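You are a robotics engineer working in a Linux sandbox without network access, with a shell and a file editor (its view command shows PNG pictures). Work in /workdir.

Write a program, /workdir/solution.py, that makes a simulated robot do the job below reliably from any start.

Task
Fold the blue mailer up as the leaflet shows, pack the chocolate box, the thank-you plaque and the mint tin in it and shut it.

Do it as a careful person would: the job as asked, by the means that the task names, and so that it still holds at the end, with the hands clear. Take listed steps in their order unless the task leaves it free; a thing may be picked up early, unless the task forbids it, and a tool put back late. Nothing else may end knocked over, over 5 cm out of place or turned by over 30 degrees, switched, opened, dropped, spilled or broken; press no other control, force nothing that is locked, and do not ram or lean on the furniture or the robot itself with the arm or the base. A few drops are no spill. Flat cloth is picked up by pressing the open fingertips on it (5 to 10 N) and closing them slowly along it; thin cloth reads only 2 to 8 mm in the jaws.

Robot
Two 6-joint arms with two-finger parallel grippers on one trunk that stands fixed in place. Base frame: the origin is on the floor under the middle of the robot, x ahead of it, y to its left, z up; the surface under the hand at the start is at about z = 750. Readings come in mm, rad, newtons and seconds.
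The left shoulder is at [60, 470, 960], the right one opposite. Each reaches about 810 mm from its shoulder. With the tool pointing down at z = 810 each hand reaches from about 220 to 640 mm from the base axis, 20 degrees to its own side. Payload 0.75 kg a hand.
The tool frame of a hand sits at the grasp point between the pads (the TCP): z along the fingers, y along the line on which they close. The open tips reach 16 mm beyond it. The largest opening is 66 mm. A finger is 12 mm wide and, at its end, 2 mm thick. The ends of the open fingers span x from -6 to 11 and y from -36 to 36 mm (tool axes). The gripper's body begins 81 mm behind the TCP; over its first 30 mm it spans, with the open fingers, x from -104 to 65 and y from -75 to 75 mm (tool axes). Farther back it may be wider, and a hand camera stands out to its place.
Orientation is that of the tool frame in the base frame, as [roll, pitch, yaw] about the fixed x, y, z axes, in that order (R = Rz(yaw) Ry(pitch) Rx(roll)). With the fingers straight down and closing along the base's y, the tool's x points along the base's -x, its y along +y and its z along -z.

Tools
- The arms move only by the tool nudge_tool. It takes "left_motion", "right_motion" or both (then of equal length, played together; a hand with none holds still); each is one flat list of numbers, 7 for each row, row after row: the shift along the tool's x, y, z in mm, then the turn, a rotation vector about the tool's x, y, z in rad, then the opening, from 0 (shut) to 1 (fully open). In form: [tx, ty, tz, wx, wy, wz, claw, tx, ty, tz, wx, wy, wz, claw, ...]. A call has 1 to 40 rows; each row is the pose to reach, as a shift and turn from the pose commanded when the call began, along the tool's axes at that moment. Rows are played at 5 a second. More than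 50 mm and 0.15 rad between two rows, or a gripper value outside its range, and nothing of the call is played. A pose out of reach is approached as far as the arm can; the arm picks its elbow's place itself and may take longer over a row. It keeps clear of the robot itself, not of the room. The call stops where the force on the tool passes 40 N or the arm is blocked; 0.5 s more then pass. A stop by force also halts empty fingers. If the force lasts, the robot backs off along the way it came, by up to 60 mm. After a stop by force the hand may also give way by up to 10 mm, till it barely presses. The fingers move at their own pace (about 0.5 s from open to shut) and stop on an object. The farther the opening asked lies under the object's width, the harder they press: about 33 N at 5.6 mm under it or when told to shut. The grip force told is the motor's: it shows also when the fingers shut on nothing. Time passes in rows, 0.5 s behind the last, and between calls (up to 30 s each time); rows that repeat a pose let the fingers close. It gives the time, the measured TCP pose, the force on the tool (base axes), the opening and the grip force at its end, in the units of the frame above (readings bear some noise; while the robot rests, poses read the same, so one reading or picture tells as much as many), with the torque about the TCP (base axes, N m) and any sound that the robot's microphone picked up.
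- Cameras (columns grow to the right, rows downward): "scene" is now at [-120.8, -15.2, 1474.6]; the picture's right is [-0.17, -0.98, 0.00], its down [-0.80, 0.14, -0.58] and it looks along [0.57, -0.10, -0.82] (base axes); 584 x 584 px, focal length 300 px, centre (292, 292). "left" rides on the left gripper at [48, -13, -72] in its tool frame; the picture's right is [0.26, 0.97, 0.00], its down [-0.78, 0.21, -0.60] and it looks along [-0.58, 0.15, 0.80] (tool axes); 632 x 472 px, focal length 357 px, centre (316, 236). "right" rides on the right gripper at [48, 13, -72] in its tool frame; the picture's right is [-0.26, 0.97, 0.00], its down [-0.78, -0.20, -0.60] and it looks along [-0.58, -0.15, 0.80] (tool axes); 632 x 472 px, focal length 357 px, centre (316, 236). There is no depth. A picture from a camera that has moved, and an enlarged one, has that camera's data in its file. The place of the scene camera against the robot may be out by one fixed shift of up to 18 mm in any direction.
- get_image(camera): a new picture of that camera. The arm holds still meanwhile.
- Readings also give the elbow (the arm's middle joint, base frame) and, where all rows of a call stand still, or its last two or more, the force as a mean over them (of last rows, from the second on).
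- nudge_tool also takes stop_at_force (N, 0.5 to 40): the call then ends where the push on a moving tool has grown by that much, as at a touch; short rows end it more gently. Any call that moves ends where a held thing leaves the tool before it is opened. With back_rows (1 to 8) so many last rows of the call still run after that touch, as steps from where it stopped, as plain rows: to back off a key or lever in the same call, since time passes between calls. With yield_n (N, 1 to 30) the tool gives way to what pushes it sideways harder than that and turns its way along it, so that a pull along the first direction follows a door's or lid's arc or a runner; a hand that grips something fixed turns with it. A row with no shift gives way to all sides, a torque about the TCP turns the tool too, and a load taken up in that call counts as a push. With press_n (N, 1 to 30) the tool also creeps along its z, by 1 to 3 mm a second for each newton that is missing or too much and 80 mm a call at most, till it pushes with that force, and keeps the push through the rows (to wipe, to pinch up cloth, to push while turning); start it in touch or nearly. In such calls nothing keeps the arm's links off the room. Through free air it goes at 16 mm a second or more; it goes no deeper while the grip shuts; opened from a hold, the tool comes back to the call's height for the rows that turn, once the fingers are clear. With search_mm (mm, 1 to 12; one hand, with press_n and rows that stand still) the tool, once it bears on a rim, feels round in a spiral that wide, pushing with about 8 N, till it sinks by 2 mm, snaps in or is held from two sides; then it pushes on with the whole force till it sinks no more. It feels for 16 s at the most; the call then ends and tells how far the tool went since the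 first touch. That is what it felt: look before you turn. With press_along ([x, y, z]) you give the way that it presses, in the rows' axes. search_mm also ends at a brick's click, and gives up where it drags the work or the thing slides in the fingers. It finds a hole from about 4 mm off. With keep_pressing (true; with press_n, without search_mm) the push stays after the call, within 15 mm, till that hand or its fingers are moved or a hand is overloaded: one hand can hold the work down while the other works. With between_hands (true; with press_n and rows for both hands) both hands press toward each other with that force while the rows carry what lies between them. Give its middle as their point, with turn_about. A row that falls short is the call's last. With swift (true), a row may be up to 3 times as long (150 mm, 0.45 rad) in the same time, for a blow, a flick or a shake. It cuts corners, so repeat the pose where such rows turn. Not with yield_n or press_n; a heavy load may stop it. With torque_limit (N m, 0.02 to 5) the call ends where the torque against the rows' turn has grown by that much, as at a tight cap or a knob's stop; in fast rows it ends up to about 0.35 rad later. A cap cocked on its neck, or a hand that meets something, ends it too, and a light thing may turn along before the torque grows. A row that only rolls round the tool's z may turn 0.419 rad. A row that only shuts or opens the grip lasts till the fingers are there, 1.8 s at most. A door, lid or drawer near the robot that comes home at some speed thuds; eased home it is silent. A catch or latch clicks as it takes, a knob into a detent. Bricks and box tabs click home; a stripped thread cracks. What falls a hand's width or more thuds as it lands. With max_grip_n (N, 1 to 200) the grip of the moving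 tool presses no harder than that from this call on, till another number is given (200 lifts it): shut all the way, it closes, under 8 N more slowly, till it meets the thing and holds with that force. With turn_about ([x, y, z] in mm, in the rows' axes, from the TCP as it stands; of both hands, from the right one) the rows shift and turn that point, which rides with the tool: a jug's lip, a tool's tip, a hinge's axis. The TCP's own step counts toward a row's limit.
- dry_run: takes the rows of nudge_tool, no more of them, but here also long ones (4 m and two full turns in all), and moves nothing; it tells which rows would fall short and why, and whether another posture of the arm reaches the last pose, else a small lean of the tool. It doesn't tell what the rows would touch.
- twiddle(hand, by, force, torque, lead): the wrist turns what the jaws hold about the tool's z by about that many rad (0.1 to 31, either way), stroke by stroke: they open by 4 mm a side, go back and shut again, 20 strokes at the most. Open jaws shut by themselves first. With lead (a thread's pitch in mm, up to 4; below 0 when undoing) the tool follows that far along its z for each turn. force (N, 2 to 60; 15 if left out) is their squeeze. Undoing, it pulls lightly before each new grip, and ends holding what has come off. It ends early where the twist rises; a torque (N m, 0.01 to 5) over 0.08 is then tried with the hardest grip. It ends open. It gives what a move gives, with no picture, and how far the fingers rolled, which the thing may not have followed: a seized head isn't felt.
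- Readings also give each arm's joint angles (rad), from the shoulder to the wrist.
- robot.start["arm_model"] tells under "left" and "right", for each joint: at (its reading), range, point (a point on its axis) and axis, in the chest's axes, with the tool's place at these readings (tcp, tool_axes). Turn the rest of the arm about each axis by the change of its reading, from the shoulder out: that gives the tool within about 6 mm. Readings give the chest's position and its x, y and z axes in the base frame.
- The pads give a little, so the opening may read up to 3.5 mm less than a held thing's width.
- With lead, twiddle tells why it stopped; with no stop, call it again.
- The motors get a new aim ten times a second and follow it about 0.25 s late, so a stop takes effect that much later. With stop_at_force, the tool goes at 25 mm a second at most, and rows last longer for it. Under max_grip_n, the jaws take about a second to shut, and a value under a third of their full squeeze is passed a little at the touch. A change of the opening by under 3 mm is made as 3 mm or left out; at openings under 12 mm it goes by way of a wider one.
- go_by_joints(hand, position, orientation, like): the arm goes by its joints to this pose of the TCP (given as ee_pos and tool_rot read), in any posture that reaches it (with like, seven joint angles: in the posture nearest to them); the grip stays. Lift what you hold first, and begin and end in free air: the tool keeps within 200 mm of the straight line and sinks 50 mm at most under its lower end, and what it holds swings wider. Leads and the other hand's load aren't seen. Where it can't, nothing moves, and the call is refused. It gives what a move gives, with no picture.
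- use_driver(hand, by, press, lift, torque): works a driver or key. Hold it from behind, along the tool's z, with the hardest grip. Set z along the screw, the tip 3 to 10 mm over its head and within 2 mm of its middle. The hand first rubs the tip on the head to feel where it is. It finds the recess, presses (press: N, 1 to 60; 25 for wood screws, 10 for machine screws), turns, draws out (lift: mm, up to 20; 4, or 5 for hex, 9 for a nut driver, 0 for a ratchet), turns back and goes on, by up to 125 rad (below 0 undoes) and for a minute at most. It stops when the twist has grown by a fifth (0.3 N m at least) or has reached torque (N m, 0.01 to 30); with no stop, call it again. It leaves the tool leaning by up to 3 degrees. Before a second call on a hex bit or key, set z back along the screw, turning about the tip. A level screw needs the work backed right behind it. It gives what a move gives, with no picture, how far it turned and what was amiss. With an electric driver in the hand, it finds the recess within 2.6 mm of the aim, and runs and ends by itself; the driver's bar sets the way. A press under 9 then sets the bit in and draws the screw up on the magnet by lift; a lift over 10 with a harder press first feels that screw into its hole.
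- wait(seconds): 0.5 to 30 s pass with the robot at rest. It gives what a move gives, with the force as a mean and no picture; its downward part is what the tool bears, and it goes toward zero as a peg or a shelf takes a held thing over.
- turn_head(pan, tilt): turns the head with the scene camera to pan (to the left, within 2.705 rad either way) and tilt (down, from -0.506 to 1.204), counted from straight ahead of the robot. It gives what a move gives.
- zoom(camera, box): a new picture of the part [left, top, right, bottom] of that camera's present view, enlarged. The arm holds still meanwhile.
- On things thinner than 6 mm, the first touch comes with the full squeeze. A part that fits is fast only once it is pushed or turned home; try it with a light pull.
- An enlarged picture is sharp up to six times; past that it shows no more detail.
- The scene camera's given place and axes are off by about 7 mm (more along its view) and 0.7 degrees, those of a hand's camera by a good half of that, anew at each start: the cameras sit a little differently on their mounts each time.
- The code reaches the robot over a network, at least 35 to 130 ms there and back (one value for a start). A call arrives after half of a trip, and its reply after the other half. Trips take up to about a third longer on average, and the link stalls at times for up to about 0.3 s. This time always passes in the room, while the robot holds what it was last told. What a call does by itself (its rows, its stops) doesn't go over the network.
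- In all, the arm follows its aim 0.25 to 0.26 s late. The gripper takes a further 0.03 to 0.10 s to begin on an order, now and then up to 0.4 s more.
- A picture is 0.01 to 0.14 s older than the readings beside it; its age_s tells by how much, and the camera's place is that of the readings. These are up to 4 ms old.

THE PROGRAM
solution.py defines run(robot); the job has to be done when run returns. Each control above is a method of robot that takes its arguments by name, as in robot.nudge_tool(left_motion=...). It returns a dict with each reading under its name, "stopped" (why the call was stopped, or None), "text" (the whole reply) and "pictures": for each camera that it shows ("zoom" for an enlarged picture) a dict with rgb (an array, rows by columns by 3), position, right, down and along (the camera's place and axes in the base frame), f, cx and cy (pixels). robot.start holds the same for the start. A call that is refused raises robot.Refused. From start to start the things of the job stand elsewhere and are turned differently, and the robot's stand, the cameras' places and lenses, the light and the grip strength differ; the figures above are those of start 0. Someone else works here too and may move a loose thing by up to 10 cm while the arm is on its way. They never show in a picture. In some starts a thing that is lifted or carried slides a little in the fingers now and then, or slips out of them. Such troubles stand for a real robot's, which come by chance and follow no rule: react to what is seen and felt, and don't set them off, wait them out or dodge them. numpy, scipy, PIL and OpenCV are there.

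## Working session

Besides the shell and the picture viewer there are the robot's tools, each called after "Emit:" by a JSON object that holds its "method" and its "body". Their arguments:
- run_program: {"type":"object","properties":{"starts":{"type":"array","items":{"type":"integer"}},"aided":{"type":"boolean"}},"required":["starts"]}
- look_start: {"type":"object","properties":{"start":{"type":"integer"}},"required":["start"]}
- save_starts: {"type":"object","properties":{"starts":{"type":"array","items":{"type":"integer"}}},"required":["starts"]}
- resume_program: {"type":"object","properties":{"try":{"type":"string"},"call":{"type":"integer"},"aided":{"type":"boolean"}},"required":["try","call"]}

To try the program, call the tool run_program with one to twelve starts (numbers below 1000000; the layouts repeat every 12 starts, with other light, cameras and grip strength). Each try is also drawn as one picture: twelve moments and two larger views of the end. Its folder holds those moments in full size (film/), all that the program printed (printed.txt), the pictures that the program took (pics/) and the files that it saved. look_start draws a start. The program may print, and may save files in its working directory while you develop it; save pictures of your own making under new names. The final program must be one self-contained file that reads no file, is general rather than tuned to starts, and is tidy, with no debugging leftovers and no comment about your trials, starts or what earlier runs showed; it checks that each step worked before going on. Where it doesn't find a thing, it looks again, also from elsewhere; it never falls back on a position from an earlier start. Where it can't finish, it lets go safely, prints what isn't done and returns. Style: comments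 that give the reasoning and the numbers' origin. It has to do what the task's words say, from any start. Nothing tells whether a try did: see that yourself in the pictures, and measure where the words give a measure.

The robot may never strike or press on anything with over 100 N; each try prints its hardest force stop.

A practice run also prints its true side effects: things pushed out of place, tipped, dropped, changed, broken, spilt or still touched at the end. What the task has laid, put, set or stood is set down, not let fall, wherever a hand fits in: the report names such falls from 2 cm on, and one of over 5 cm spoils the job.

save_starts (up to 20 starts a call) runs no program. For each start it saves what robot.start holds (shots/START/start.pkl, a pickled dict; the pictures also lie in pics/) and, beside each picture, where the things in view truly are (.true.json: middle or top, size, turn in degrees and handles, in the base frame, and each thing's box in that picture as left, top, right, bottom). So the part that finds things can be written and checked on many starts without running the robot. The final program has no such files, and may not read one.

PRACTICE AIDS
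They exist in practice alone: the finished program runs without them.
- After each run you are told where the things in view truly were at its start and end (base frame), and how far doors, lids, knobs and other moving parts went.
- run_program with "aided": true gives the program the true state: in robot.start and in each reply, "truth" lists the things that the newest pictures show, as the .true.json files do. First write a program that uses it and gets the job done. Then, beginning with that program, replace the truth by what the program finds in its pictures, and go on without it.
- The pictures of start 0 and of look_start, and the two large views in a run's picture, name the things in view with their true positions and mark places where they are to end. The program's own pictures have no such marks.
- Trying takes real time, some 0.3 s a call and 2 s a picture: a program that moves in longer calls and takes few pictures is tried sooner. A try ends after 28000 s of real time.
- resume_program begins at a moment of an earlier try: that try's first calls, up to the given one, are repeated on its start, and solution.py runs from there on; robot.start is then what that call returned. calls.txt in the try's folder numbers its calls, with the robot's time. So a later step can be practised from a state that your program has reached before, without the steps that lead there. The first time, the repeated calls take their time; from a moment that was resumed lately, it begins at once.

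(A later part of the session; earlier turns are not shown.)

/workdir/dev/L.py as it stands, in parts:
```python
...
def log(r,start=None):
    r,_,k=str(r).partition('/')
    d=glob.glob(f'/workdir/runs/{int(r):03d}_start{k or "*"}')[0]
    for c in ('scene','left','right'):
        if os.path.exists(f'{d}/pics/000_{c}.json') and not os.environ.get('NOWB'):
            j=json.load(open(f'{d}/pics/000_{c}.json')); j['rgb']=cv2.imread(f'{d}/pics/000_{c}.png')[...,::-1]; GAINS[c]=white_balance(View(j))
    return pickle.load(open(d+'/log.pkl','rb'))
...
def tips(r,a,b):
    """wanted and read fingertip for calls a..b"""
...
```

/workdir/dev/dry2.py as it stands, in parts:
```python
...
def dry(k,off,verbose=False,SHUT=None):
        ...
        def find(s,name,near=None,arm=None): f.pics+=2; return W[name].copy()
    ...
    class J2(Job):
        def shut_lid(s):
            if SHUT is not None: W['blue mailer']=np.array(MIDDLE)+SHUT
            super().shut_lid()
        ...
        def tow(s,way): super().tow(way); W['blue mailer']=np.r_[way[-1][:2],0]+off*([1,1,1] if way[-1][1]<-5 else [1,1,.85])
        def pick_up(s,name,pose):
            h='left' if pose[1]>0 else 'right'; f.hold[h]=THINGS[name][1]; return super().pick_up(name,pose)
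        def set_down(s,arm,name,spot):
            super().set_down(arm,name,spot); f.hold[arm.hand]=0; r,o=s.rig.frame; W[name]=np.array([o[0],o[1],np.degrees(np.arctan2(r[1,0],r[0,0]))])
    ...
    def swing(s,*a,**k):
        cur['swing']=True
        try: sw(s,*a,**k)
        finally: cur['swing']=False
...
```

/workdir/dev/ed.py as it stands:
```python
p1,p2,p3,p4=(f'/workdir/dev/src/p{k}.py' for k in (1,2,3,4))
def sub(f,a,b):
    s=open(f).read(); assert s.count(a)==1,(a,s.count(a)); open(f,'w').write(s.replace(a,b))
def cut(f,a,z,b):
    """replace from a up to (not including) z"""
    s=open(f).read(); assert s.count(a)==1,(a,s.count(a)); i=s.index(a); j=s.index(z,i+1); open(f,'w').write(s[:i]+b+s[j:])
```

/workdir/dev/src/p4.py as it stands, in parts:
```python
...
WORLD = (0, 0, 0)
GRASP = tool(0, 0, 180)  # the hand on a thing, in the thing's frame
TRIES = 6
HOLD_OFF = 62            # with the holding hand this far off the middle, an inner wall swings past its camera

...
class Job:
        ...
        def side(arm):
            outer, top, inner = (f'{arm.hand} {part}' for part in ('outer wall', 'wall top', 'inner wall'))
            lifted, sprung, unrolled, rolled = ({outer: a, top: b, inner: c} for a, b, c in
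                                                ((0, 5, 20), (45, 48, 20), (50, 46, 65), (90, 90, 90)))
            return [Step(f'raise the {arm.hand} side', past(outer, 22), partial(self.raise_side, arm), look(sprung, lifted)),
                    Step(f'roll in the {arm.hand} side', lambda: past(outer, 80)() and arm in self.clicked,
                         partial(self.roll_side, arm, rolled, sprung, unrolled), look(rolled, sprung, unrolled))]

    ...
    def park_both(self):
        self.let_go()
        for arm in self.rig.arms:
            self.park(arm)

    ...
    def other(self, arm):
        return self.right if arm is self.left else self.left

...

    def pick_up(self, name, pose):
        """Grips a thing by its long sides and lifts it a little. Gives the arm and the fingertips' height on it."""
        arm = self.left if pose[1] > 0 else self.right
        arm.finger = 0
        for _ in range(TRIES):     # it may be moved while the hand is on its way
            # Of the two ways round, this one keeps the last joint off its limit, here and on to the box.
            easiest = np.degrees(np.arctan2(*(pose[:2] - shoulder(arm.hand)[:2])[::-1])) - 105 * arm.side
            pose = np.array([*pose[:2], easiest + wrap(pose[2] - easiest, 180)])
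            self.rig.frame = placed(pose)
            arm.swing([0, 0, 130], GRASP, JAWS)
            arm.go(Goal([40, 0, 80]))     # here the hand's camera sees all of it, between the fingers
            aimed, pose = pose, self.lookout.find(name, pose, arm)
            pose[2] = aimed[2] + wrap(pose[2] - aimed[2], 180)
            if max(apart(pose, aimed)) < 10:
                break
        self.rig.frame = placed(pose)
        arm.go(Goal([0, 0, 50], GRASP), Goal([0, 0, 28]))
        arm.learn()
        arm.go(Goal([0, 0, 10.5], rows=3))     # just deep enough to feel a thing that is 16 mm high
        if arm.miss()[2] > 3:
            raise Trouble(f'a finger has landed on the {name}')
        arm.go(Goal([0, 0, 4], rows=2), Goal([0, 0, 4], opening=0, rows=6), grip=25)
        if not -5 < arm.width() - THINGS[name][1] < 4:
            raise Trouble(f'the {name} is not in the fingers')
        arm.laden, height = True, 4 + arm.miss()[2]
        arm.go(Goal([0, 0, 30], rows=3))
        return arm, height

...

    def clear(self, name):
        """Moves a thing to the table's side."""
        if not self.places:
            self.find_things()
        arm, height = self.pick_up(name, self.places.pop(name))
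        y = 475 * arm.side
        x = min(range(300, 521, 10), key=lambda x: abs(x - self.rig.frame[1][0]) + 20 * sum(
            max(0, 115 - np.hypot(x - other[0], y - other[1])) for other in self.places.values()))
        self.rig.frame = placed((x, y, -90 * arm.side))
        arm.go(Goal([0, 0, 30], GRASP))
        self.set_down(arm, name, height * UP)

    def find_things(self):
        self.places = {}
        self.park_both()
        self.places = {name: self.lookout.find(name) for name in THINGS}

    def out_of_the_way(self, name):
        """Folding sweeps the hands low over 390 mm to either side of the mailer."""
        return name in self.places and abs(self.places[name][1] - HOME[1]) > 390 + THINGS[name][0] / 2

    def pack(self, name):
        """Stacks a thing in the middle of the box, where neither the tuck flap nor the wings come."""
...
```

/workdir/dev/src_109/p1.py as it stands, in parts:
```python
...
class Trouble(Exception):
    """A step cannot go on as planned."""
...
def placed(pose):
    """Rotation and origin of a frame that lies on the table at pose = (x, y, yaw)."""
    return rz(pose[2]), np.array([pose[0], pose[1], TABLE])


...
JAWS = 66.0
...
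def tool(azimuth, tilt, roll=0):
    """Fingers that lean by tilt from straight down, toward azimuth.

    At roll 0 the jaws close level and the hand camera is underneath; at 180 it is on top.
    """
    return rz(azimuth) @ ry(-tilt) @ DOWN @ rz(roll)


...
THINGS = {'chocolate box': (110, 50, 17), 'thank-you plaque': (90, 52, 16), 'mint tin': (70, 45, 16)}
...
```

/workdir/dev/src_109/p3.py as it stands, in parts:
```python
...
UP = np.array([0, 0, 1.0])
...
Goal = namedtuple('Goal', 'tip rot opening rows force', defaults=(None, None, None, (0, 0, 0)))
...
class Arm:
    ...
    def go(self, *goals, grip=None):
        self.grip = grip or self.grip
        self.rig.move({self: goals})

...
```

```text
truly, at the start (base frame, mm): blue mailer middle [343.0, -31.0, 751.0], turned -57.0 degrees; chocolate box middle [323.0, 376.0, 758.0], turned -72.0 degrees; blue mailer inside top [346.0, -29.0, 753.0], turned -57.0 degrees; thank-you plaque middle [319.0, -282.0, 758.0], turned -71.0 degrees; mint tin middle [459.0, -374.0, 758.0], turned -100.0 degrees; blue mailer left outer wall middle [269.0, 83.0, 751.0], turned to -0.0 degrees (shut 90.0, open 0.0); blue mailer left wall top middle [247.0, 118.0, 751.0], turned to 0.0 degrees (shut 90.0, open 0.0); blue mailer left back ear middle [356.0, 120.0, 751.0], turned to 0.0 degrees (shut 90.0, open 0.0); blue mailer right inner wall middle [460.0, -214.0, 751.0], turned to 0.0 degrees (shut 90.0, open 0.0); blue mailer left front ear middle [200.0, 20.0, 751.0], turned to -0.0 degrees (shut 90.0, open 0.0); blue mailer left inner wall middle [225.0, 151.0, 751.0], turned to 0.0 degrees (shut 90.0, open 0.0); blue mailer right wall top middle [439.0, -180.0, 751.0], turned to 0.0 degrees (shut 90.0, open 0.0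); blue mailer right front ear middle [330.0, -182.0, 751.0], turned to -0.0 degrees (shut 90.0, open 0.0); blue mailer right outer wall middle [417.0, -146.0, 751.0], turned to -0.0 degrees (shut 90.0, open 0.0); blue mailer back wall middle [422.0, 20.0, 751.0], turned to -0.0 degrees (shut 90.0, open 0.0); blue mailer front wall middle [264.0, -82.0, 751.0], turned to -0.0 degrees (shut 90.0, open 0.0)
truly, at the end (base frame, mm): blue mailer middle [391.0, 0.0, 751.0], turned -81.0 degrees; blue mailer left wall top middle [376.0, 94.0, 827.0], turned to 88.7 degrees (shut 90.0, open 0.0); blue mailer right wall top middle [406.0, -94.0, 827.0], turned to 88.3 degrees (shut 90.0, open 0.0); blue mailer left outer wall middle [376.0, 97.0, 789.0], turned to 89.6 degrees (shut 90.0, open 0.0); blue mailer right front ear middle [374.0, -99.0, 788.0], turned to 89.7 degrees (shut 90.0, open 0.0); blue mailer left front ear middle [345.0, 89.0, 788.0], turned to 89.7 degrees (shut 90.0, open 0.0); blue mailer left inner wall middle [377.0, 90.0, 790.0], turned to 90.7 degrees (shut 90.0, open 0.0); blue mailer right outer wall middle [406.0, -97.0, 789.0], turned to 89.6 degrees (shut 90.0, open 0.0); blue mailer left lid wing middle [380.0, 82.0, 797.0], turned to 98.4 degrees (shut 90.0, open 0.0); blue mailer right inner wall middle [405.0, -90.0, 790.0], turned to 91.1 degrees (shut 90.0, open 0.0); blue mailer right lid wing middle [406.0, -82.0, 797.0], turned to 98.5 degrees (shut 90.0, open 0.0)
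truly, parts that move: blue mailer left outer wall turns from 90 (shut) to 0 (open) degrees: -0 at the start, -0 to 90.3 on the way, 89.6 at the end; blue mailer left wall top turns from 90 (shut) to 0 (open) degrees: 0 at the start, 0 to 99.3 on the way, 88.7 at the end; blue mailer left back ear turns from 90 (shut) to 0 (open) degrees: 0 at the start, -78.8 to 172 on the way, 89.5 at the end; blue mailer right inner wall turns from 90 (shut) to 0 (open) degrees: 0 at the start, 0 to 109.7 on the way, 91.1 at the end; blue mailer left front ear turns from 90 (shut) to 0 (open) degrees: -0 at the start, -61.9 to 172 on the way, 89.7 at the end; blue mailer left inner wall turns from 90 (shut) to 0 (open) degrees: 0 at the start, -13.4 to 109.8 on the way, 90.7 at the end; blue mailer right wall top turns from 90 (shut) to 0 (open) degrees: 0 at the start, -1.3 to 98.3 on the way, 88.3 at the end; blue mailer right front ear turns from 90 (shut) to 0 (open) degrees: -0 at the start, -61.9 to 172 on the way, 89.7 at the end
move the mint tin out of the way: the mint tin is not in the fingers
pack the thank-you plaque: stopped in row 5 (right hand): the held thing left the tool; the commanded pose is now the measured one
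pack the thank-you plaque: stopped in row 5 (right hand): the held thing left the tool; the commanded pose is now the measured one
641 DONE

start 57: the program ran to its end; ended at 1115 s after 568 calls; force stops 5, the hardest at 40 N; side effects: none; picture: runs/109_start57/film.png
truly, at the start (base frame, mm): blue mailer middle [285.0, -40.0, 751.0], turned -87.0 degrees; chocolate box middle [416.0, 382.0, 758.0], turned -91.0 degrees; blue mailer inside top [289.0, -39.0, 753.0], turned -87.0 degrees; thank-you plaque middle [298.0, -398.0, 758.0], turned -121.0 degrees; mint tin middle [398.0, -318.0, 758.0], turned -96.0 degrees; blue mailer right inner wall middle [296.0, -256.0, 751.0], turned to 0.0 degrees (shut 90.0, open 0.0); blue mailer left outer wall middle [277.0, 96.0, 751.0], turned to -0.0 degrees (shut 90.0, open 0.0); blue mailer right wall top middle [294.0, -216.0, 751.0], turned to 0.0 degrees (shut 90.0, open 0.0); blue mailer left back ear middle [371.0, 85.0, 751.0], turned to 0.0 degrees (shut 90.0, open 0.0); blue mailer left wall top middle [275.0, 137.0, 751.0], turned to 0.0 degrees (shut 90.0, open 0.0); blue mailer back wall middle [379.0, -35.0, 751.0], turned to -0.0 degrees (shut 90.0, open 0.0); blue mailer front wall middle [191.0, -45.0, 751.0], turned to -0.0 degrees (shut 90.0, open 0.0); blue mailer right back ear middle [384.0, -155.0, 751.0], turned to 0.0 degrees (shut 90.0, open 0.0); blue mailer left inner wall middle [273.0, 177.0, 751.0], turned to 0.0 degrees (shut 90.0, open 0.0); blue mailer right outer wall middle [292.0, -176.0, 751.0], turned to -0.0 degrees (shut 90.0, open 0.0); blue mailer right lid wing middle [476.0, -145.0, 751.0], turned to 0.0 degrees (shut 90.0, open 0.0)
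truly, at the end (base frame, mm): blue mailer middle [379.0, -1.0, 751.0], turned -90.0 degrees; chocolate box middle [382.0, 0.0, 761.0], turned -90.0 degrees; blue mailer inside top [383.0, -1.0, 753.0], turned -90.0 degrees; thank-you plaque middle [329.0, -548.0, 758.0], turned -90.0 degrees; mint tin middle [418.0, -473.0, 758.0], turned -90.0 degrees; blue mailer left wall top middle [379.0, 94.0, 827.0], turned to 89.0 degrees (shut 90.0, open 0.0); blue mailer right wall top middle [380.0, -97.0, 827.0], turned to 88.1 degrees (shut 90.0, open 0.0); blue mailer right lid wing middle [462.0, -84.0, 882.0], turned to 98.9 degrees (shut 90.0, open 0.0); blue mailer left lid wing middle [462.0, 81.0, 882.0], turned to 98.9 degrees (shut 90.0, open 0.0); blue mailer right outer wall middle [380.0, -100.0, 789.0], turned to 89.6 degrees (shut 90.0, open 0.0); blue mailer left inner wall middle [379.0, 90.0, 790.0], turned to 90.5 degrees (shut 90.0, open 0.0); blue mailer right inner wall middle [380.0, -93.0, 790.0], turned to 91.3 degrees (shut 90.0, open 0.0)
truly, parts that move: blue mailer right inner wall turns from 90 (shut) to 0 (open) degrees: 0 at the start, 0 to 109.8 on the way, 91.3 at the end; blue mailer left outer wall turns from 90 (shut) to 0 (open) degrees: -0 at the start, -0 to 90.3 on the way, 89.6 at the end; blue mailer right wall top turns from 90 (shut) to 0 (open) degrees: 0 at the start, -1.4 to 98.4 on the way, 88.1 at the end; blue mailer left back ear turns from 90 (shut) to 0 (open) degrees: 0 at the start, -78.9 to 172 on the way, 89.5 at the end; blue mailer left wall top turns from 90 (shut) to 0 (open) degrees: 0 at the start, 0 to 99.5 on the way, 89 at the end; blue mailer back wall turns from 90 (shut) to 0 (open) degrees: -0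 at the start, -0 to 161.9 on the way, 89.1 at the end; blue mailer front wall turns from 90 (shut) to 0 (open) degrees: -0 at the start, -0 to 156.3 on the way, 89.3 at the end; blue mailer right back ear turns from 90 (shut) to 0 (open) degrees: 0 at the start, -78.9 to 172 on the way, 89.5 at the end
pack the thank-you plaque: the thank-you plaque is not in the fingers
pack the thank-you plaque: stopped in row 3 (right hand): the force on the tool passed its limit at 40 N (the readings are from after the stop); the commanded pose is now the measured one
pack the thank-you plaque: stopped in row 3 (right hand): the force on the tool passed its limit at 40 N (the readings are from after the stop); the commanded pose is now the measured one
pack the thank-you plaque: stopped in row 3 (right hand): the force on the tool passed its limit at 40 N (the readings are from after the stop); the commanded pose is now the measured one
pack the thank-you plaque: stopped in row 3 (right hand): the force on the tool passed its limit at 40 N (the readings are from after the stop); the commanded pose is now the measured one
pack the thank-you plaque: stopped in row 3 (right hand): the force on the tool passed its limit at 40 N (the readings are from after the stop); the commanded pose is now the measured one
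568 NOT DONE: pack the thank-you plaque

start 58: the program ran to its end; ended at 1212 s after 527 calls; force stops 0; side effects: none; picture: runs/109_start58/film.png
truly, at the start (base frame, mm): blue mailer middle [316.0, -68.0, 751.0], turned -125.0 degrees; chocolate box middle [389.0, 362.0, 758.0], turned -84.0 degrees; blue mailer inside top [319.0, -70.0, 753.0], turned -125.0 degrees; thank-you plaque middle [295.0, -390.0, 758.0], turned -99.0 degrees; mint tin middle [435.0, -371.0, 758.0], turned -60.0 degrees; blue mailer right lid wing middle [402.0, -269.0, 751.0], turned to 0.0 degrees (shut 90.0, open 0.0); blue mailer left front ear middle [309.0, 84.0, 751.0], turned to -0.0 degrees (shut 90.0, open 0.0); blue mailer left outer wall middle [394.0, 43.0, 751.0], turned to -0.0 degrees (shut 90.0, open 0.0); blue mailer left wall top middle [417.0, 77.0, 751.0], turned to 0.0 degrees (shut 90.0, open 0.0); blue mailer right back ear middle [322.0, -220.0, 751.0], turned to 0.0 degrees (shut 90.0, open 0.0); blue mailer left inner wall middle [440.0, 110.0, 751.0], turned to 0.0 degrees (shut 90.0, open 0.0); blue mailer front wall middle [239.0, -14.0, 751.0], turned to -0.0 degrees (shut 90.0, open 0.0); blue mailer left back ear middle [461.0, -23.0, 751.0], turned to 0.0 degrees (shut 90.0, open 0.0); blue mailer lid middle [468.0, -175.0, 751.0], turned to -0.0 degrees (shut 90.0, open 0.0); blue mailer tuck flap middle [541.0, -226.0, 751.0], turned to -0.0 degrees (shut 90.0, open 0.0); blue mailer back wall middle [393.0, -122.0, 751.0], turned to -0.0 degrees (shut 90.0, open 0.0)
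truly, at the end (base frame, mm): blue mailer middle [389.0, 1.0, 751.0], turned -82.0 degrees; blue mailer left wall top middle [376.0, 95.0, 827.0], turned to 90.2 degrees (shut 90.0, open 0.0); blue mailer right wall top middle [403.0, -93.0, 827.0], turned to 89.6 degrees (shut 90.0, open 0.0); blue mailer left outer wall middle [376.0, 99.0, 789.0], turned to 89.6 degrees (shut 90.0, open 0.0); blue mailer left front ear middle [345.0, 91.0, 788.0], turned to 89.5 degrees (shut 90.0, open 0.0); blue mailer right front ear middle [371.0, -97.0, 788.0], turned to 89.5 degrees (shut 90.0, open 0.0); blue mailer left inner wall middle [377.0, 92.0, 790.0], turned to 89.2 degrees (shut 90.0, open 0.0); blue mailer left lid wing middle [380.0, 83.0, 797.0], turned to 98.7 degrees (shut 90.0, open 0.0); blue mailer right outer wall middle [403.0, -96.0, 789.0], turned to 89.6 degrees (shut 90.0, open 0.0); blue mailer right inner wall middle [402.0, -89.0, 790.0], turned to 89.9 degrees (shut 90.0, open 0.0); blue mailer right lid wing middle [403.0, -81.0, 797.0], turned to 98.8 degrees (shut 90.0, open 0.0); mailer leaflet middle [699.0, 343.0, 883.0], turned -86.0 degrees
truly, parts that move: blue mailer right lid wing turns from 90 (shut) to 0 (open) degrees: 0 at the start, -2.4 to 172 on the way, 98.8 at the end; blue mailer left front ear turns from 90 (shut) to 0 (open) degrees: -0 at the start, -53.1 to 172 on the way, 89.5 at the end; blue mailer left outer wall turns from 90 (shut) to 0 (open) degrees: -0 at the start, -0 to 90.4 on the way, 89.6 at the end; blue mailer left wall top turns from 90 (shut) to 0 (open) degrees: 0 at the start, -1.7 to 99.3 on the way, 90.2 at the end; blue mailer right back ear turns from 90 (shut) to 0 (open) degrees: 0 at the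 start, -78.8 to 172 on the way, 89.5 at the end; blue mailer left inner wall turns from 90 (shut) to 0 (open) degrees: 0 at the start, -0.1 to 99.4 on the way, 89.2 at the end; blue mailer front wall turns from 90 (shut) to 0 (open) degrees: -0 at the start, -0 to 153.6 on the way, 89.3 at the end; blue mailer left back ear turns from 90 (shut) to 0 (open) degrees: 0 at the start, -78.8 to 172 on the way, 89.5 at the end
527 DONE

start 59: the program ran to its end; ended at 1271 s after 573 calls; force stops 1, the hardest at 40 N; side effects: none; picture: runs/109_start59/film.png
truly, at the start (base frame, mm): blue mailer middle [323.0, 10.0, 751.0], turned -72.0 degrees; chocolate box middle [328.0, 343.0, 758.0], turned -95.0 degrees; blue mailer inside top [327.0, 11.0, 753.0], turned -72.0 degrees; thank-you plaque middle [315.0, -350.0, 758.0], turned -72.0 degrees; mint tin middle [415.0, -395.0, 758.0], turned -93.0 degrees; blue mailer right inner wall middle [390.0, -196.0, 751.0], turned to 0.0 degrees (shut 90.0, open 0.0); blue mailer right wall top middle [378.0, -158.0, 751.0], turned to 0.0 degrees (shut 90.0, open 0.0); blue mailer right outer wall middle [365.0, -119.0, 751.0], turned to -0.0 degrees (shut 90.0, open 0.0); blue mailer right front ear middle [272.0, -133.0, 751.0], turned to -0.0 degrees (shut 90.0, open 0.0); blue mailer right back ear middle [448.0, -76.0, 751.0], turned to 0.0 degrees (shut 90.0, open 0.0); blue mailer left outer wall middle [281.0, 139.0, 751.0], turned to -0.0 degrees (shut 90.0, open 0.0); blue mailer left front ear middle [198.0, 96.0, 751.0], turned to -0.0 degrees (shut 90.0, open 0.0); blue mailer left wall top middle [268.0, 178.0, 751.0], turned to 0.0 degrees (shut 90.0, open 0.0); blue mailer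 front wall middle [234.0, -19.0, 751.0], turned to -0.0 degrees (shut 90.0, open 0.0); blue mailer left back ear middle [374.0, 153.0, 751.0], turned to 0.0 degrees (shut 90.0, open 0.0); blue mailer left inner wall middle [256.0, 216.0, 751.0], turned to 0.0 degrees (shut 90.0, open 0.0)
truly, at the end (base frame, mm): blue mailer middle [401.0, 4.0, 751.0], turned -81.0 degrees; blue mailer left wall top middle [386.0, 98.0, 827.0], turned to 89.9 degrees (shut 90.0, open 0.0); blue mailer right wall top middle [416.0, -90.0, 827.0], turned to 88.0 degrees (shut 90.0, open 0.0); blue mailer left outer wall middle [385.0, 101.0, 789.0], turned to 89.6 degrees (shut 90.0, open 0.0); blue mailer left front ear middle [355.0, 93.0, 788.0], turned to 89.5 degrees (shut 90.0, open 0.0); mailer leaflet middle [678.0, 371.0, 883.0], turned -80.0 degrees; blue mailer right front ear middle [385.0, -95.0, 788.0], turned to 89.5 degrees (shut 90.0, open 0.0); blue mailer left inner wall middle [386.0, 94.0, 790.0], turned to 89.5 degrees (shut 90.0, open 0.0); blue mailer left lid wing middle [390.0, 86.0, 797.0], turned to 98.7 degrees (shut 90.0, open 0.0); blue mailer right outer wall middle [417.0, -93.0, 789.0], turned to 89.6 degrees (shut 90.0, open 0.0); blue mailer right inner wall middle [416.0, -86.0, 790.0], turned to 91.5 degrees (shut 90.0, open 0.0); blue mailer right lid wing middle [416.0, -77.0, 797.0], turned to 98.7 degrees (shut 90.0, open 0.0)
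truly, parts that move: blue mailer right inner wall turns from 90 (shut) to 0 (open) degrees: 0 at the start, 0 to 109.7 on the way, 91.5 at the end; blue mailer right wall top turns from 90 (shut) to 0 (open) degrees: 0 at the start, -1.7 to 96.7 on the way, 88 at the end; blue mailer right outer wall turns from 90 (shut) to 0 (open) degrees: -0 at the start, -0 to 90.6 on the way, 89.6 at the end; blue mailer right front ear turns from 90 (shut) to 0 (open) degrees: -0 at the start, -61.3 to 172 on the way, 89.5 at the end; blue mailer right back ear turns from 90 (shut) to 0 (open) degrees: 0 at the start, -78.9 to 172 on the way, 89.5 at the end; blue mailer left outer wall turns from 90 (shut) to 0 (open) degrees: -0 at the start, -0 to 90.2 on the way, 89.6 at the end; blue mailer left front ear turns from 90 (shut) to 0 (open) degrees: -0 at the start, -61.3 to 172 on the way, 89.5 at the end; blue mailer left wall top turns from 90 (shut) to 0 (open) degrees: 0 at the start, -1.7 to 99.4 on the way, 89.9 at the end
pack the chocolate box: stopped in row 3 (left hand): the force on the tool passed its limit at 40 N (the readings are from after the stop); the commanded pose is now the measured one
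573 DONE
```

```bash
cd /workdir && for k in 50 51 52 53 54 55 56 57 58 59; do echo "== $k $(grep 'side view' runs/109_start$k/dev.txt | tail -1 | cut -c1-60) | $(grep -E 'b=0 bw' runs/109_start$k/dev.txt | head -1 | sed 's/.*b=0//' | cut -c1-70)"; grep -E "^[0-9]+ [A-Z]{3}" runs/109_start$k/dev.txt | sed 's/^[0-9]* //; s/ t=.*//' | uniq -c | awk '$1>1' | tr '\n' ';'; echo; done; grep -A16 -m1 "PACK THE THANK" runs/109_start57/dev.txt | cut -c1-170; python3 - <<'EOF'
exec(open('/workdir/dev/L.py').read())
L=log('109/57'); S=[e['n'] for e in L if e['kind']=='state' and 'plaque' in e['step'] and 'pack' in e['step']]; print(S)
for e in L:
    if S[1]<=e['n']<S[2] and e['kind']=='nudge_tool': r=e['r']; print(e['n'],r['right_ee_pos'],np.round(r['right_tool_rot'],2),r['right_contact_force'],r['right_torque'],r['right_elbow'])
EOF
```

```text
== 50 610   side view lid=87/11 tf=90/59 lw=99 rw=99 |  bw=88/90 lid=-43 lbe=-47/-45 rbe=-46/-45 rw=4/13 
      2 ROLL IN THE RIGHT SIDE;      3 RAISE THE LEFT SIDE;
== 51 543   side view lid=87/10 tf=90/62 rw=98 lw=98 |  bw=88/90 lid=-43 lbe=-44/-45 rbe=-46/-45 rw=4/14 

== 52 518   side view lid=88/12 tf=90/58 rw=99 lw=99 |  bw=89/90 lid=-42 lbe=-46/-45 rbe=-46/-45 rw=2/13 

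== 53 559   side view lid=88/12 tf=90/60 rw=98 lw=98 |  bw=88/90 lid=-41 lbe=-46/-45 rbe=-46/-45 rw=3/12 
      2 MOVE THE THANK-YOU PLAQUE OUT OF THE WAY;      2 ROLL IN THE RIGHT SIDE;
== 54 530   side view lid=87/12 tf=90/60 rw=99 lw=99 |  bw=88/90 lid=-42 lbe=-44/-45 rbe=-46/-45 rw=6/15 

== 55 527   side view lid=89/10 tf=90/60 lw=98 rw=99 |  bw=89/90 lid=-43 lbe=-42/-45 rbe=-45/-45 rw=6/14 

== 56 636   side view lid=88/91 tf=90/59 lw=98 rw=98 |  bw=88/90 lid=-43 lbe=-47/-45 rbe=-45/-45 rw=5/15 
      2 MOVE THE MINT TIN OUT OF THE WAY;      2 LIFT THE RIGHT WING;      2 RAISE THE LEFT SIDE;      3 PACK THE THANK-YOU PLAQUE;
== 57 423   side view lid=-51/-49 tf=63/62 rw=13 lw=99 |  bw=89/90 lid=-42 lbe=-41/-45 rbe=-45/-45 rw=6/14 
      6 PACK THE THANK-YOU PLAQUE;
== 58 522   side view lid=88/11 tf=90/59 rw=99 lw=99 |  bw=88/90 lid=-41 lbe=-45/-45 rbe=-47/-45 rw=4/12 

== 59 568   side view lid=88/91 tf=90/60 lw=99 rw=99 |  bw=87/90 lid=-44 lbe=-47/-45 rbe=-46/-45 rw=6/14 
      2 LIFT THE RIGHT WING;      2 PACK THE CHOCOLATE BOX;
456 PACK THE THANK-YOU PLAQUE t=1002
457   at [379.9  -2.3   0.1] err [-0.3 -0.4 -0.1] 
465   TROUBLE the thank-you plaque is not in the fingers [('pack', 1702), ('pick_up', 1663)]
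469   at [379.9  -2.3   0.1] err [-0.3 -0.4 -0.1] 
474 PACK THE THANK-YOU PLAQUE t=1026
477   at [380.   -2.4   0.1] err [-0.2 -0.5 -0. ] 3 looks
484     stopped in row 3 (right hand): the force on the tool passed its limit 
484   TROUBLE stopped in row 3 (right hand): the force on the tool passed its limit at 40 N (the reading [('pack', 1702), ('pick_up', 1656)]
487   at [379.9  -2.4   0.1] err [-0.3 -0.5 -0. ] 
492 PACK THE THANK-YOU PLAQUE t=1043
495   at [379.8  -2.3   0.1] err [-0.4 -0.4 -0.1] 3 looks
502     stopped in row 3 (right hand): the force on the tool passed its limit 
502   TROUBLE stopped in row 3 (right hand): the force on the tool passed its limit at 40 N (the reading [('pack', 1702), ('pick_up', 1656)]
506   at [379.9  -2.2   0. ] err [-0.4 -0.4 -0.1] 
511 PACK THE THANK-YOU PLAQUE t=1061
514   at [379.8  -2.3   0.1] err [-0.4 -0.5 -0.1] 3 looks
521     stopped in row 3 (right hand): the force on the tool passed its limit 
[456, 474, 492, 511, 530, 549]
480 [336.6, -536.1, 896.8] [ 3.13 -0.01  1.58] [4.4, 9.8, 10.0] [-2.25, 0.61, 0.26] [92.9, -478.0, 1263.9]
482 [330.7, -508.7, 844.3] [ 3.14 -0.01  1.51] [1.4, -1.3, 3.4] [0.02, 0.14, 0.04] [124.2, -480.0, 1259.2]
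484 [330.1, -535.4, 820.9] [-3.14 -0.02  1.51] [1.3, 0.3, -3.8] [-0.1, -0.17, 0.04] [146.0, -492.0, 1253.0]
485 [333.2, -535.4, 898.4] [ 3.12 -0.02  1.52] [0.8, 11.4, -12.7] [-0.57, -0.25, -0.09] [88.1, -476.8, 1265.0]
486 [302.7, -430.3, 1008.0] [3.14 0.04 3.08] [0.4, -0.7, -4.5] [0.03, -0.18, 0.01] [4.1, -478.9, 1261.0]
```

View /workdir/runs/109_start57/film.png

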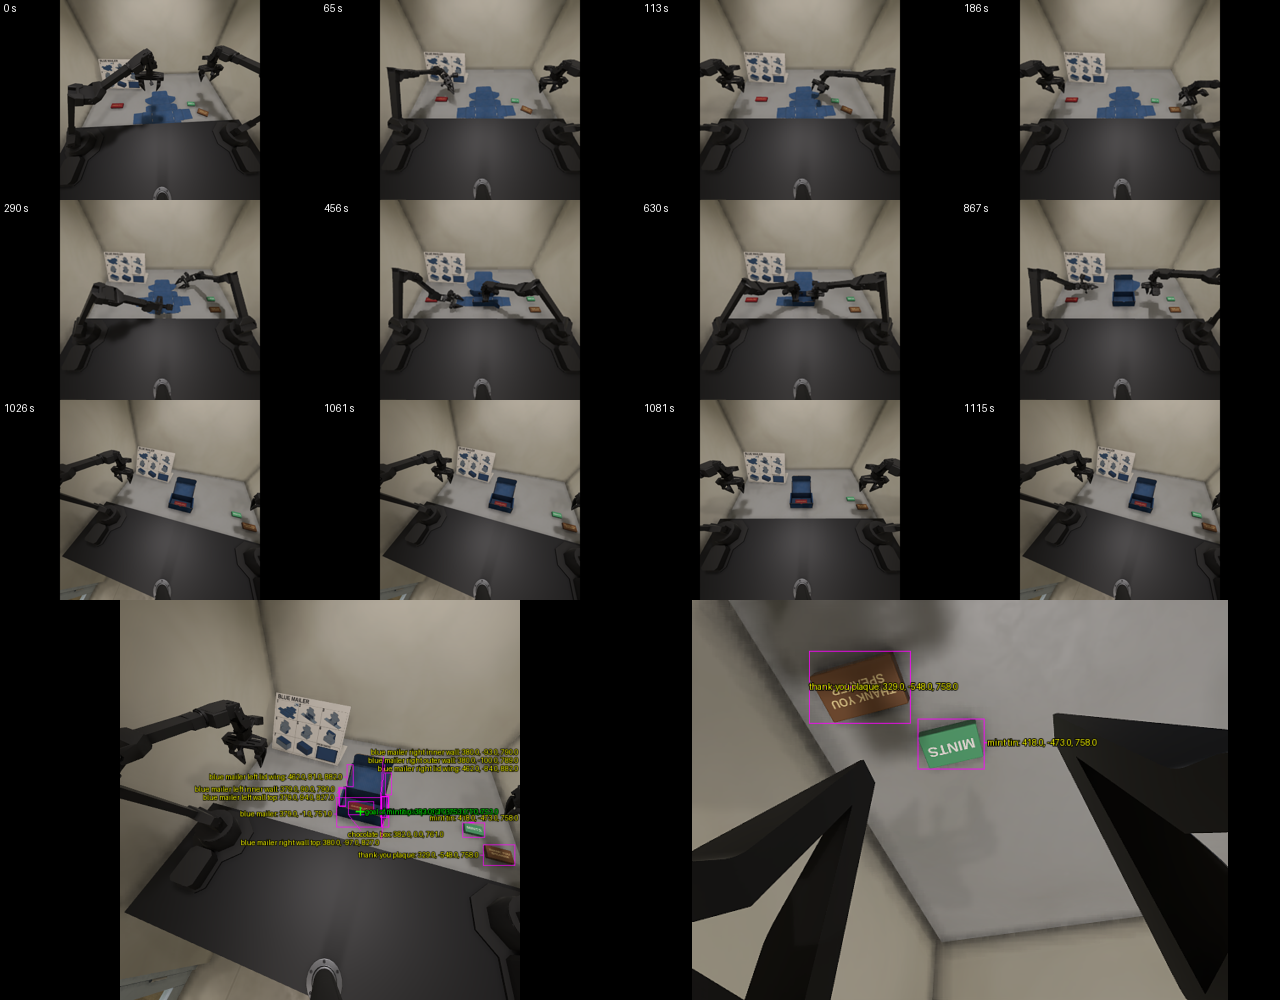

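```bash
cd /workdir && grep -A8 -m1 "PACK THE CHOC" runs/109_start59/dev.txt | cut -c1-170; grep -n "TROUBLE" runs/109_start5[36]/dev.txt | cut -c1-190; python3 - <<'EOF'
exec(open('/workdir/dev/L.py').read())
L=log('109/59'); S=[e['n'] for e in L if e['kind']=='state' and 'choc' in e['step'] and 'pack' in e['step']]; print(S)
tips('109/59',S[0]+3,S[1]-6)
for r in ('109/53','109/56','109/57','109/59'):
    L=log(r); last={}
    for e in L:
        if e['kind'] in('zoom','get_image') and e['r'].get('truth'):
            for t in e['r']['truth']:
                if t['name'] in THINGS:
                    k=t['name']; p=np.array([*t['centre'][:2],t['yaw']],float)
                    if k in last and np.abs(p-last[k][1]).max()>3 and abs(p[1])>215 and not 470<abs(p[1])<483: print(r,last[k][0],'->',e['n'],k,last[k][1],p)
                    last[k]=(e['n'],p)
EOF
```

```text
437 PACK THE CHOCOLATE BOX t=989
439   at [406.7 -18.3   4.5] err [-0.8  0.1 -0.2] 
448   at [378.2   0.7   0.4] err [-0.7  0.1  0.2] 
457     stopped in row 3 (left hand): the force on the tool passed its limit a
457   TROUBLE stopped in row 3 (left hand): the force on the tool passed its limit at 40 N (the readings [('pack', 1702), ('pick_up', 1658)]
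460   at [378.1   0.6   0.4] err [-0.8  0.1  0.2] 
465 PACK THE CHOCOLATE BOX t=1043
468   at [378.1   0.6   0.4] err [-0.8  0.   0.2] 3 looks
479   at [378.2   0.6   0.4] err [-0.6  0.3  0.2] 
runs/109_start53/dev.txt:11:90   TROUBLE the thank-you plaque is not in the fingers [('clear', 1681), ('pick_up', 1663)]
runs/109_start56/dev.txt:17:107   TROUBLE the mint tin is not in the fingers [('clear', 1681), ('pick_up', 1663)]
runs/109_start56/dev.txt:96:525   TROUBLE stopped in row 5 (right hand): the held thing left the tool; the commanded pose is now the [('pack', 1706), ('go', 783)]
runs/109_start56/dev.txt:102:546   TROUBLE stopped in row 5 (right hand): the held thing left the tool; the commanded pose is now the [('pack', 1706), ('go', 783)]
[437, 465]
440 l [-30. 199. 130.] miss [-2.3  3.  -0.2] [-0.   0.1  0.2] F [0. 0. 0.] w 20 19.6
440 r [ -20. -200.  130.] miss [-2.4  0.2 -0.7] [-0.2 -0.1  0.2] F [0. 0. 0.] w 66 65.9
441 r [ 154. -191.  197.] miss [-0.7 -1.7 -5.8] [-0.3  0.3  0.3] F [0. 0. 0.] w 36 35.9
443 r [ -20. -200.  130.] miss [-0.6 -0.4 -4.1] [-0.2  0.3  0.2] F [0. 0. 0.] w 36 35.9
444 r [-57. -25.  99.] miss [-2.3 -0.  -5.4] [-0.2  0.5  0.1] F [0. 0. 0.] w 36 35.9
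445 r [-56. -25.  59.] miss [-1.2  0.3 -2.6] [-0.1  0.1 -0.3] F [0. 0. 0.] w 0 2.1
446 r [-56. -25.  59.] miss [ 0.3 -0.1 -1.2] [-0.3  0.1 -0.2] F [0. 0. 0.] w 0 2.1
447 r [ -20. -200.  130.] miss [-1.1 -1.3  2.5] [ 0.5 -0.3  0.1] F [0. 0. 0.] w 36 36.1
453 l [  0.   0. 130.] miss [ 0.9 -0.6 -1.6] [-0.4 -0.2 -0. ] F [0. 0. 0.] w 66 65.7
454 l [40.  0. 80.] miss [ 0.3 -1.4 -0.6] [-0.1 -0.   0.4] F [0. 0. 0.] w 66 65.7
456 l [ 0. -0. 28.] miss [ 0.9 -0.4 -0.6] [-0.3 -0.1  0.5] F [0. 0. 0.] w 66 65.7
457 l [ 0.  0. 11.] miss [ 0.3 -0.2  6.8] [ 0.3 -0.1 -0.5] F [0. 0. 0.] w 66 65.7
458 l [  4.   2. 130.] miss [-1.2  1.7  3.7] [ 1.2  0.3 -0.3] F [0. 0. 0.] w 66 65.7
109/53 87 -> 93 thank-you plaque [ 312. -378.  -63.] [ 392. -386.  -61.]
109/53 101 -> 112 thank-you plaque [ 392. -386.  -61.] [ 391. -468.  -90.]
109/53 120 -> 131 mint tin [ 443. -311. -105.] [ 511. -469.  -90.]
109/56 104 -> 110 mint tin [ 459. -374. -100.] [ 388. -304.  -85.]
109/56 520 -> 528 thank-you plaque [ 317. -472.  -90.] [ 326. -409.  -85.]
109/56 541 -> 549 thank-you plaque [ 326. -409.  -85.] [ 333. -370.  -85.]
109/57 462 -> 469 thank-you plaque [ 299. -472.  -90.] [ 329. -548.  -90.]
109/59 455 -> 460 chocolate box [323. 476. -90.] [272. 491. -90.]
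```

```bash
cd /workdir && cat > /tmp/e.py <<'EOF'
exec(open('/workdir/dev/ed.py').read())
sub(p4,'''GRASP = tool(0, 0, 180)  # the hand on a thing, in the thing's frame
''','''GRASP = tool(0, 0, 180)  # the hand on a thing, in the thing's frame
NEAR_WALL = 505          # the room's walls stand 635 mm to either side, and the gripper's body juts out 108
''')
sub(p4,'''    def pick_up(self, name, pose):''','''    def pick_up(self, name, pose, grasp=GRASP):''')
sub(p4,'''            # Of the two ways round, this one keeps the last joint off its limit, here and on to the box.
''','''            if abs(pose[1]) > NEAR_WALL and grasp is GRASP:
                raise Trouble(f'the {name} lies too near the wall for an upright hand')
            # Of the two ways round, this one keeps the last joint off its limit, here and on to the box.
''')
sub(p4,'''            arm.swing([0, 0, 130], GRASP, JAWS)
            arm.go(Goal([40, 0, 80]))     # here the hand's camera sees all of it, between the fingers
''','''            arm.swing(grasp @ [40, 0, -130], grasp, JAWS)
            arm.go(Goal(grasp @ [40, 0, -80]))     # here the hand's camera sees all of it, between the fingers
''')
sub(p4,"Goal([0, 0, 50], GRASP), Goal([0, 0, 28])","Goal([0, 0, 45], grasp), Goal([0, 0, 28])")
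cut(p4,'''    def clear(self, name):''','''    def out_of_the_way''','''    def clear(self, name):
        """Moves a thing to a free place at the table's side. Near the wall the hand leans away from it."""
        if not self.places:
            self.find_things()
        pose = self.places.pop(name)
        grasp = GRASP if abs(pose[1]) < NEAR_WALL - 10 else tool(0, -30, 180)
        arm, height = self.pick_up(name, pose, grasp)
        y = 475 * arm.side
        x = min(range(300, 521, 10), key=lambda x: abs(x - self.rig.frame[1][0]) + 20 * sum(
            max(0, 115 - np.hypot(x - other[0], y - other[1])) for other in self.places.values()))
        self.rig.frame = placed((x, y, -90 * arm.side))
        arm.go(Goal([0, 0, 30], grasp))
        self.set_down(arm, name, height * UP)

    def find_things(self):
        self.places = {}
        self.park_both()
        self.places = {name: self.lookout.find(name) for name in THINGS if name not in self.packed}

''')
sub(p4,'''        self.park_both()
        arm, height = self.pick_up(name, self.lookout.find(name))
''','''        self.find_things()
        if abs(self.places[name][1]) > NEAR_WALL - 10:
            self.clear(name)
            self.find_things()
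        arm, height = self.pick_up(name, self.places[name])
''')
sub('/workdir/dev/dry2.py',"def pick_up(s,name,pose):","def pick_up(s,name,pose,*a):")
sub('/workdir/dev/dry2.py',"return super().pick_up(name,pose)","return super().pick_up(name,pose,*a)")
sub('/workdir/dev/dry2.py',"        def shut_lid(s):","""        def pack(s,name):
            if os.environ.get('WALL'): W[name]=W[name]+[float(x)*(1,np.sign(W[name][1]),1)[i] for i,x in enumerate(os.environ['WALL'].split(','))]
            super().pack(name)
        def shut_lid(s):""")
EOF
python3 /tmp/e.py; python3 dev/dry2.py | cut -c1-140; for w in 0,100,0 70,70,15 -70,70,-15 -100,0,0 100,0,0; do echo $w; WALL=$w python3 dev/dry2.py | grep -v "^[0-9]* \[[^]]*\] undone \[\]" | cut -c1-170;  done; WALL=0,100,0 python3 dev/dry2.py 7 0 0 0 | grep "pack\|move"
```

```text
0 [13.8  0.   8.9] undone [] 381 calls 3722.0 rows 133 pics
1 [ 6.9 12.   8.9] undone [] 382 calls 3710.0 rows 133 pics
2 [-6.9 12.   8.9] undone [] 382 calls 3673.0 rows 133 pics
3 [-7.8  0.   8.9] undone [] 381 calls 3722.0 rows 133 pics
4 [ -6.9 -12.    8.9] undone [] 380 calls 3700.0 rows 133 pics
5 [  6.9 -12.    8.9] undone [] 382 calls 3682.0 rows 133 pics
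6 [12.   6.9 -3.9] undone [] 382 calls 3695.0 rows 133 pics
7 [ 0.  13.8 -3.9] undone [] 381 calls 3698.0 rows 133 pics
8 [-7.8  6.9 -3.9] undone [] 381 calls 3699.0 rows 133 pics
9 [-7.8 -6.9 -3.9] undone [] 382 calls 3676.0 rows 133 pics
10 [ -0.  -13.8  -3.9] undone [] 382 calls 3695.0 rows 133 pics
11 [12.  -6.9 -3.9] undone [] 381 calls 3680.0 rows 133 pics
0,100,0
70,70,15
-70,70,-15
-100,0,0
100,0,0
move the chocolate box out of the  dq 9 q5 29 span 369 hands 652 deck 106 ymax 586 swing 127
move the thank-you plaque out of t dq 9 q5 25 span 347 hands 677 deck 66 ymax 586 swing 123
move the mint tin out of the way   dq 5 q5 45 span 495 hands 562 deck 196 ymax 586 swing 125
pack the chocolate box             dq 13 q5 11 span 579 LIMl2+ 11 hands 22 deck 43 ymax 617 LIMl2- 13 swing 39
pack the thank-you plaque          dq 9 q5 25 span 578 hands 324 deck 63 ymax 617 swing 84 LIMr2- 15
pack the mint tin                  dq 9 q5 44 span 578 hands 324 deck 118 ymax 618 swing 85 LIMr2- 16
```

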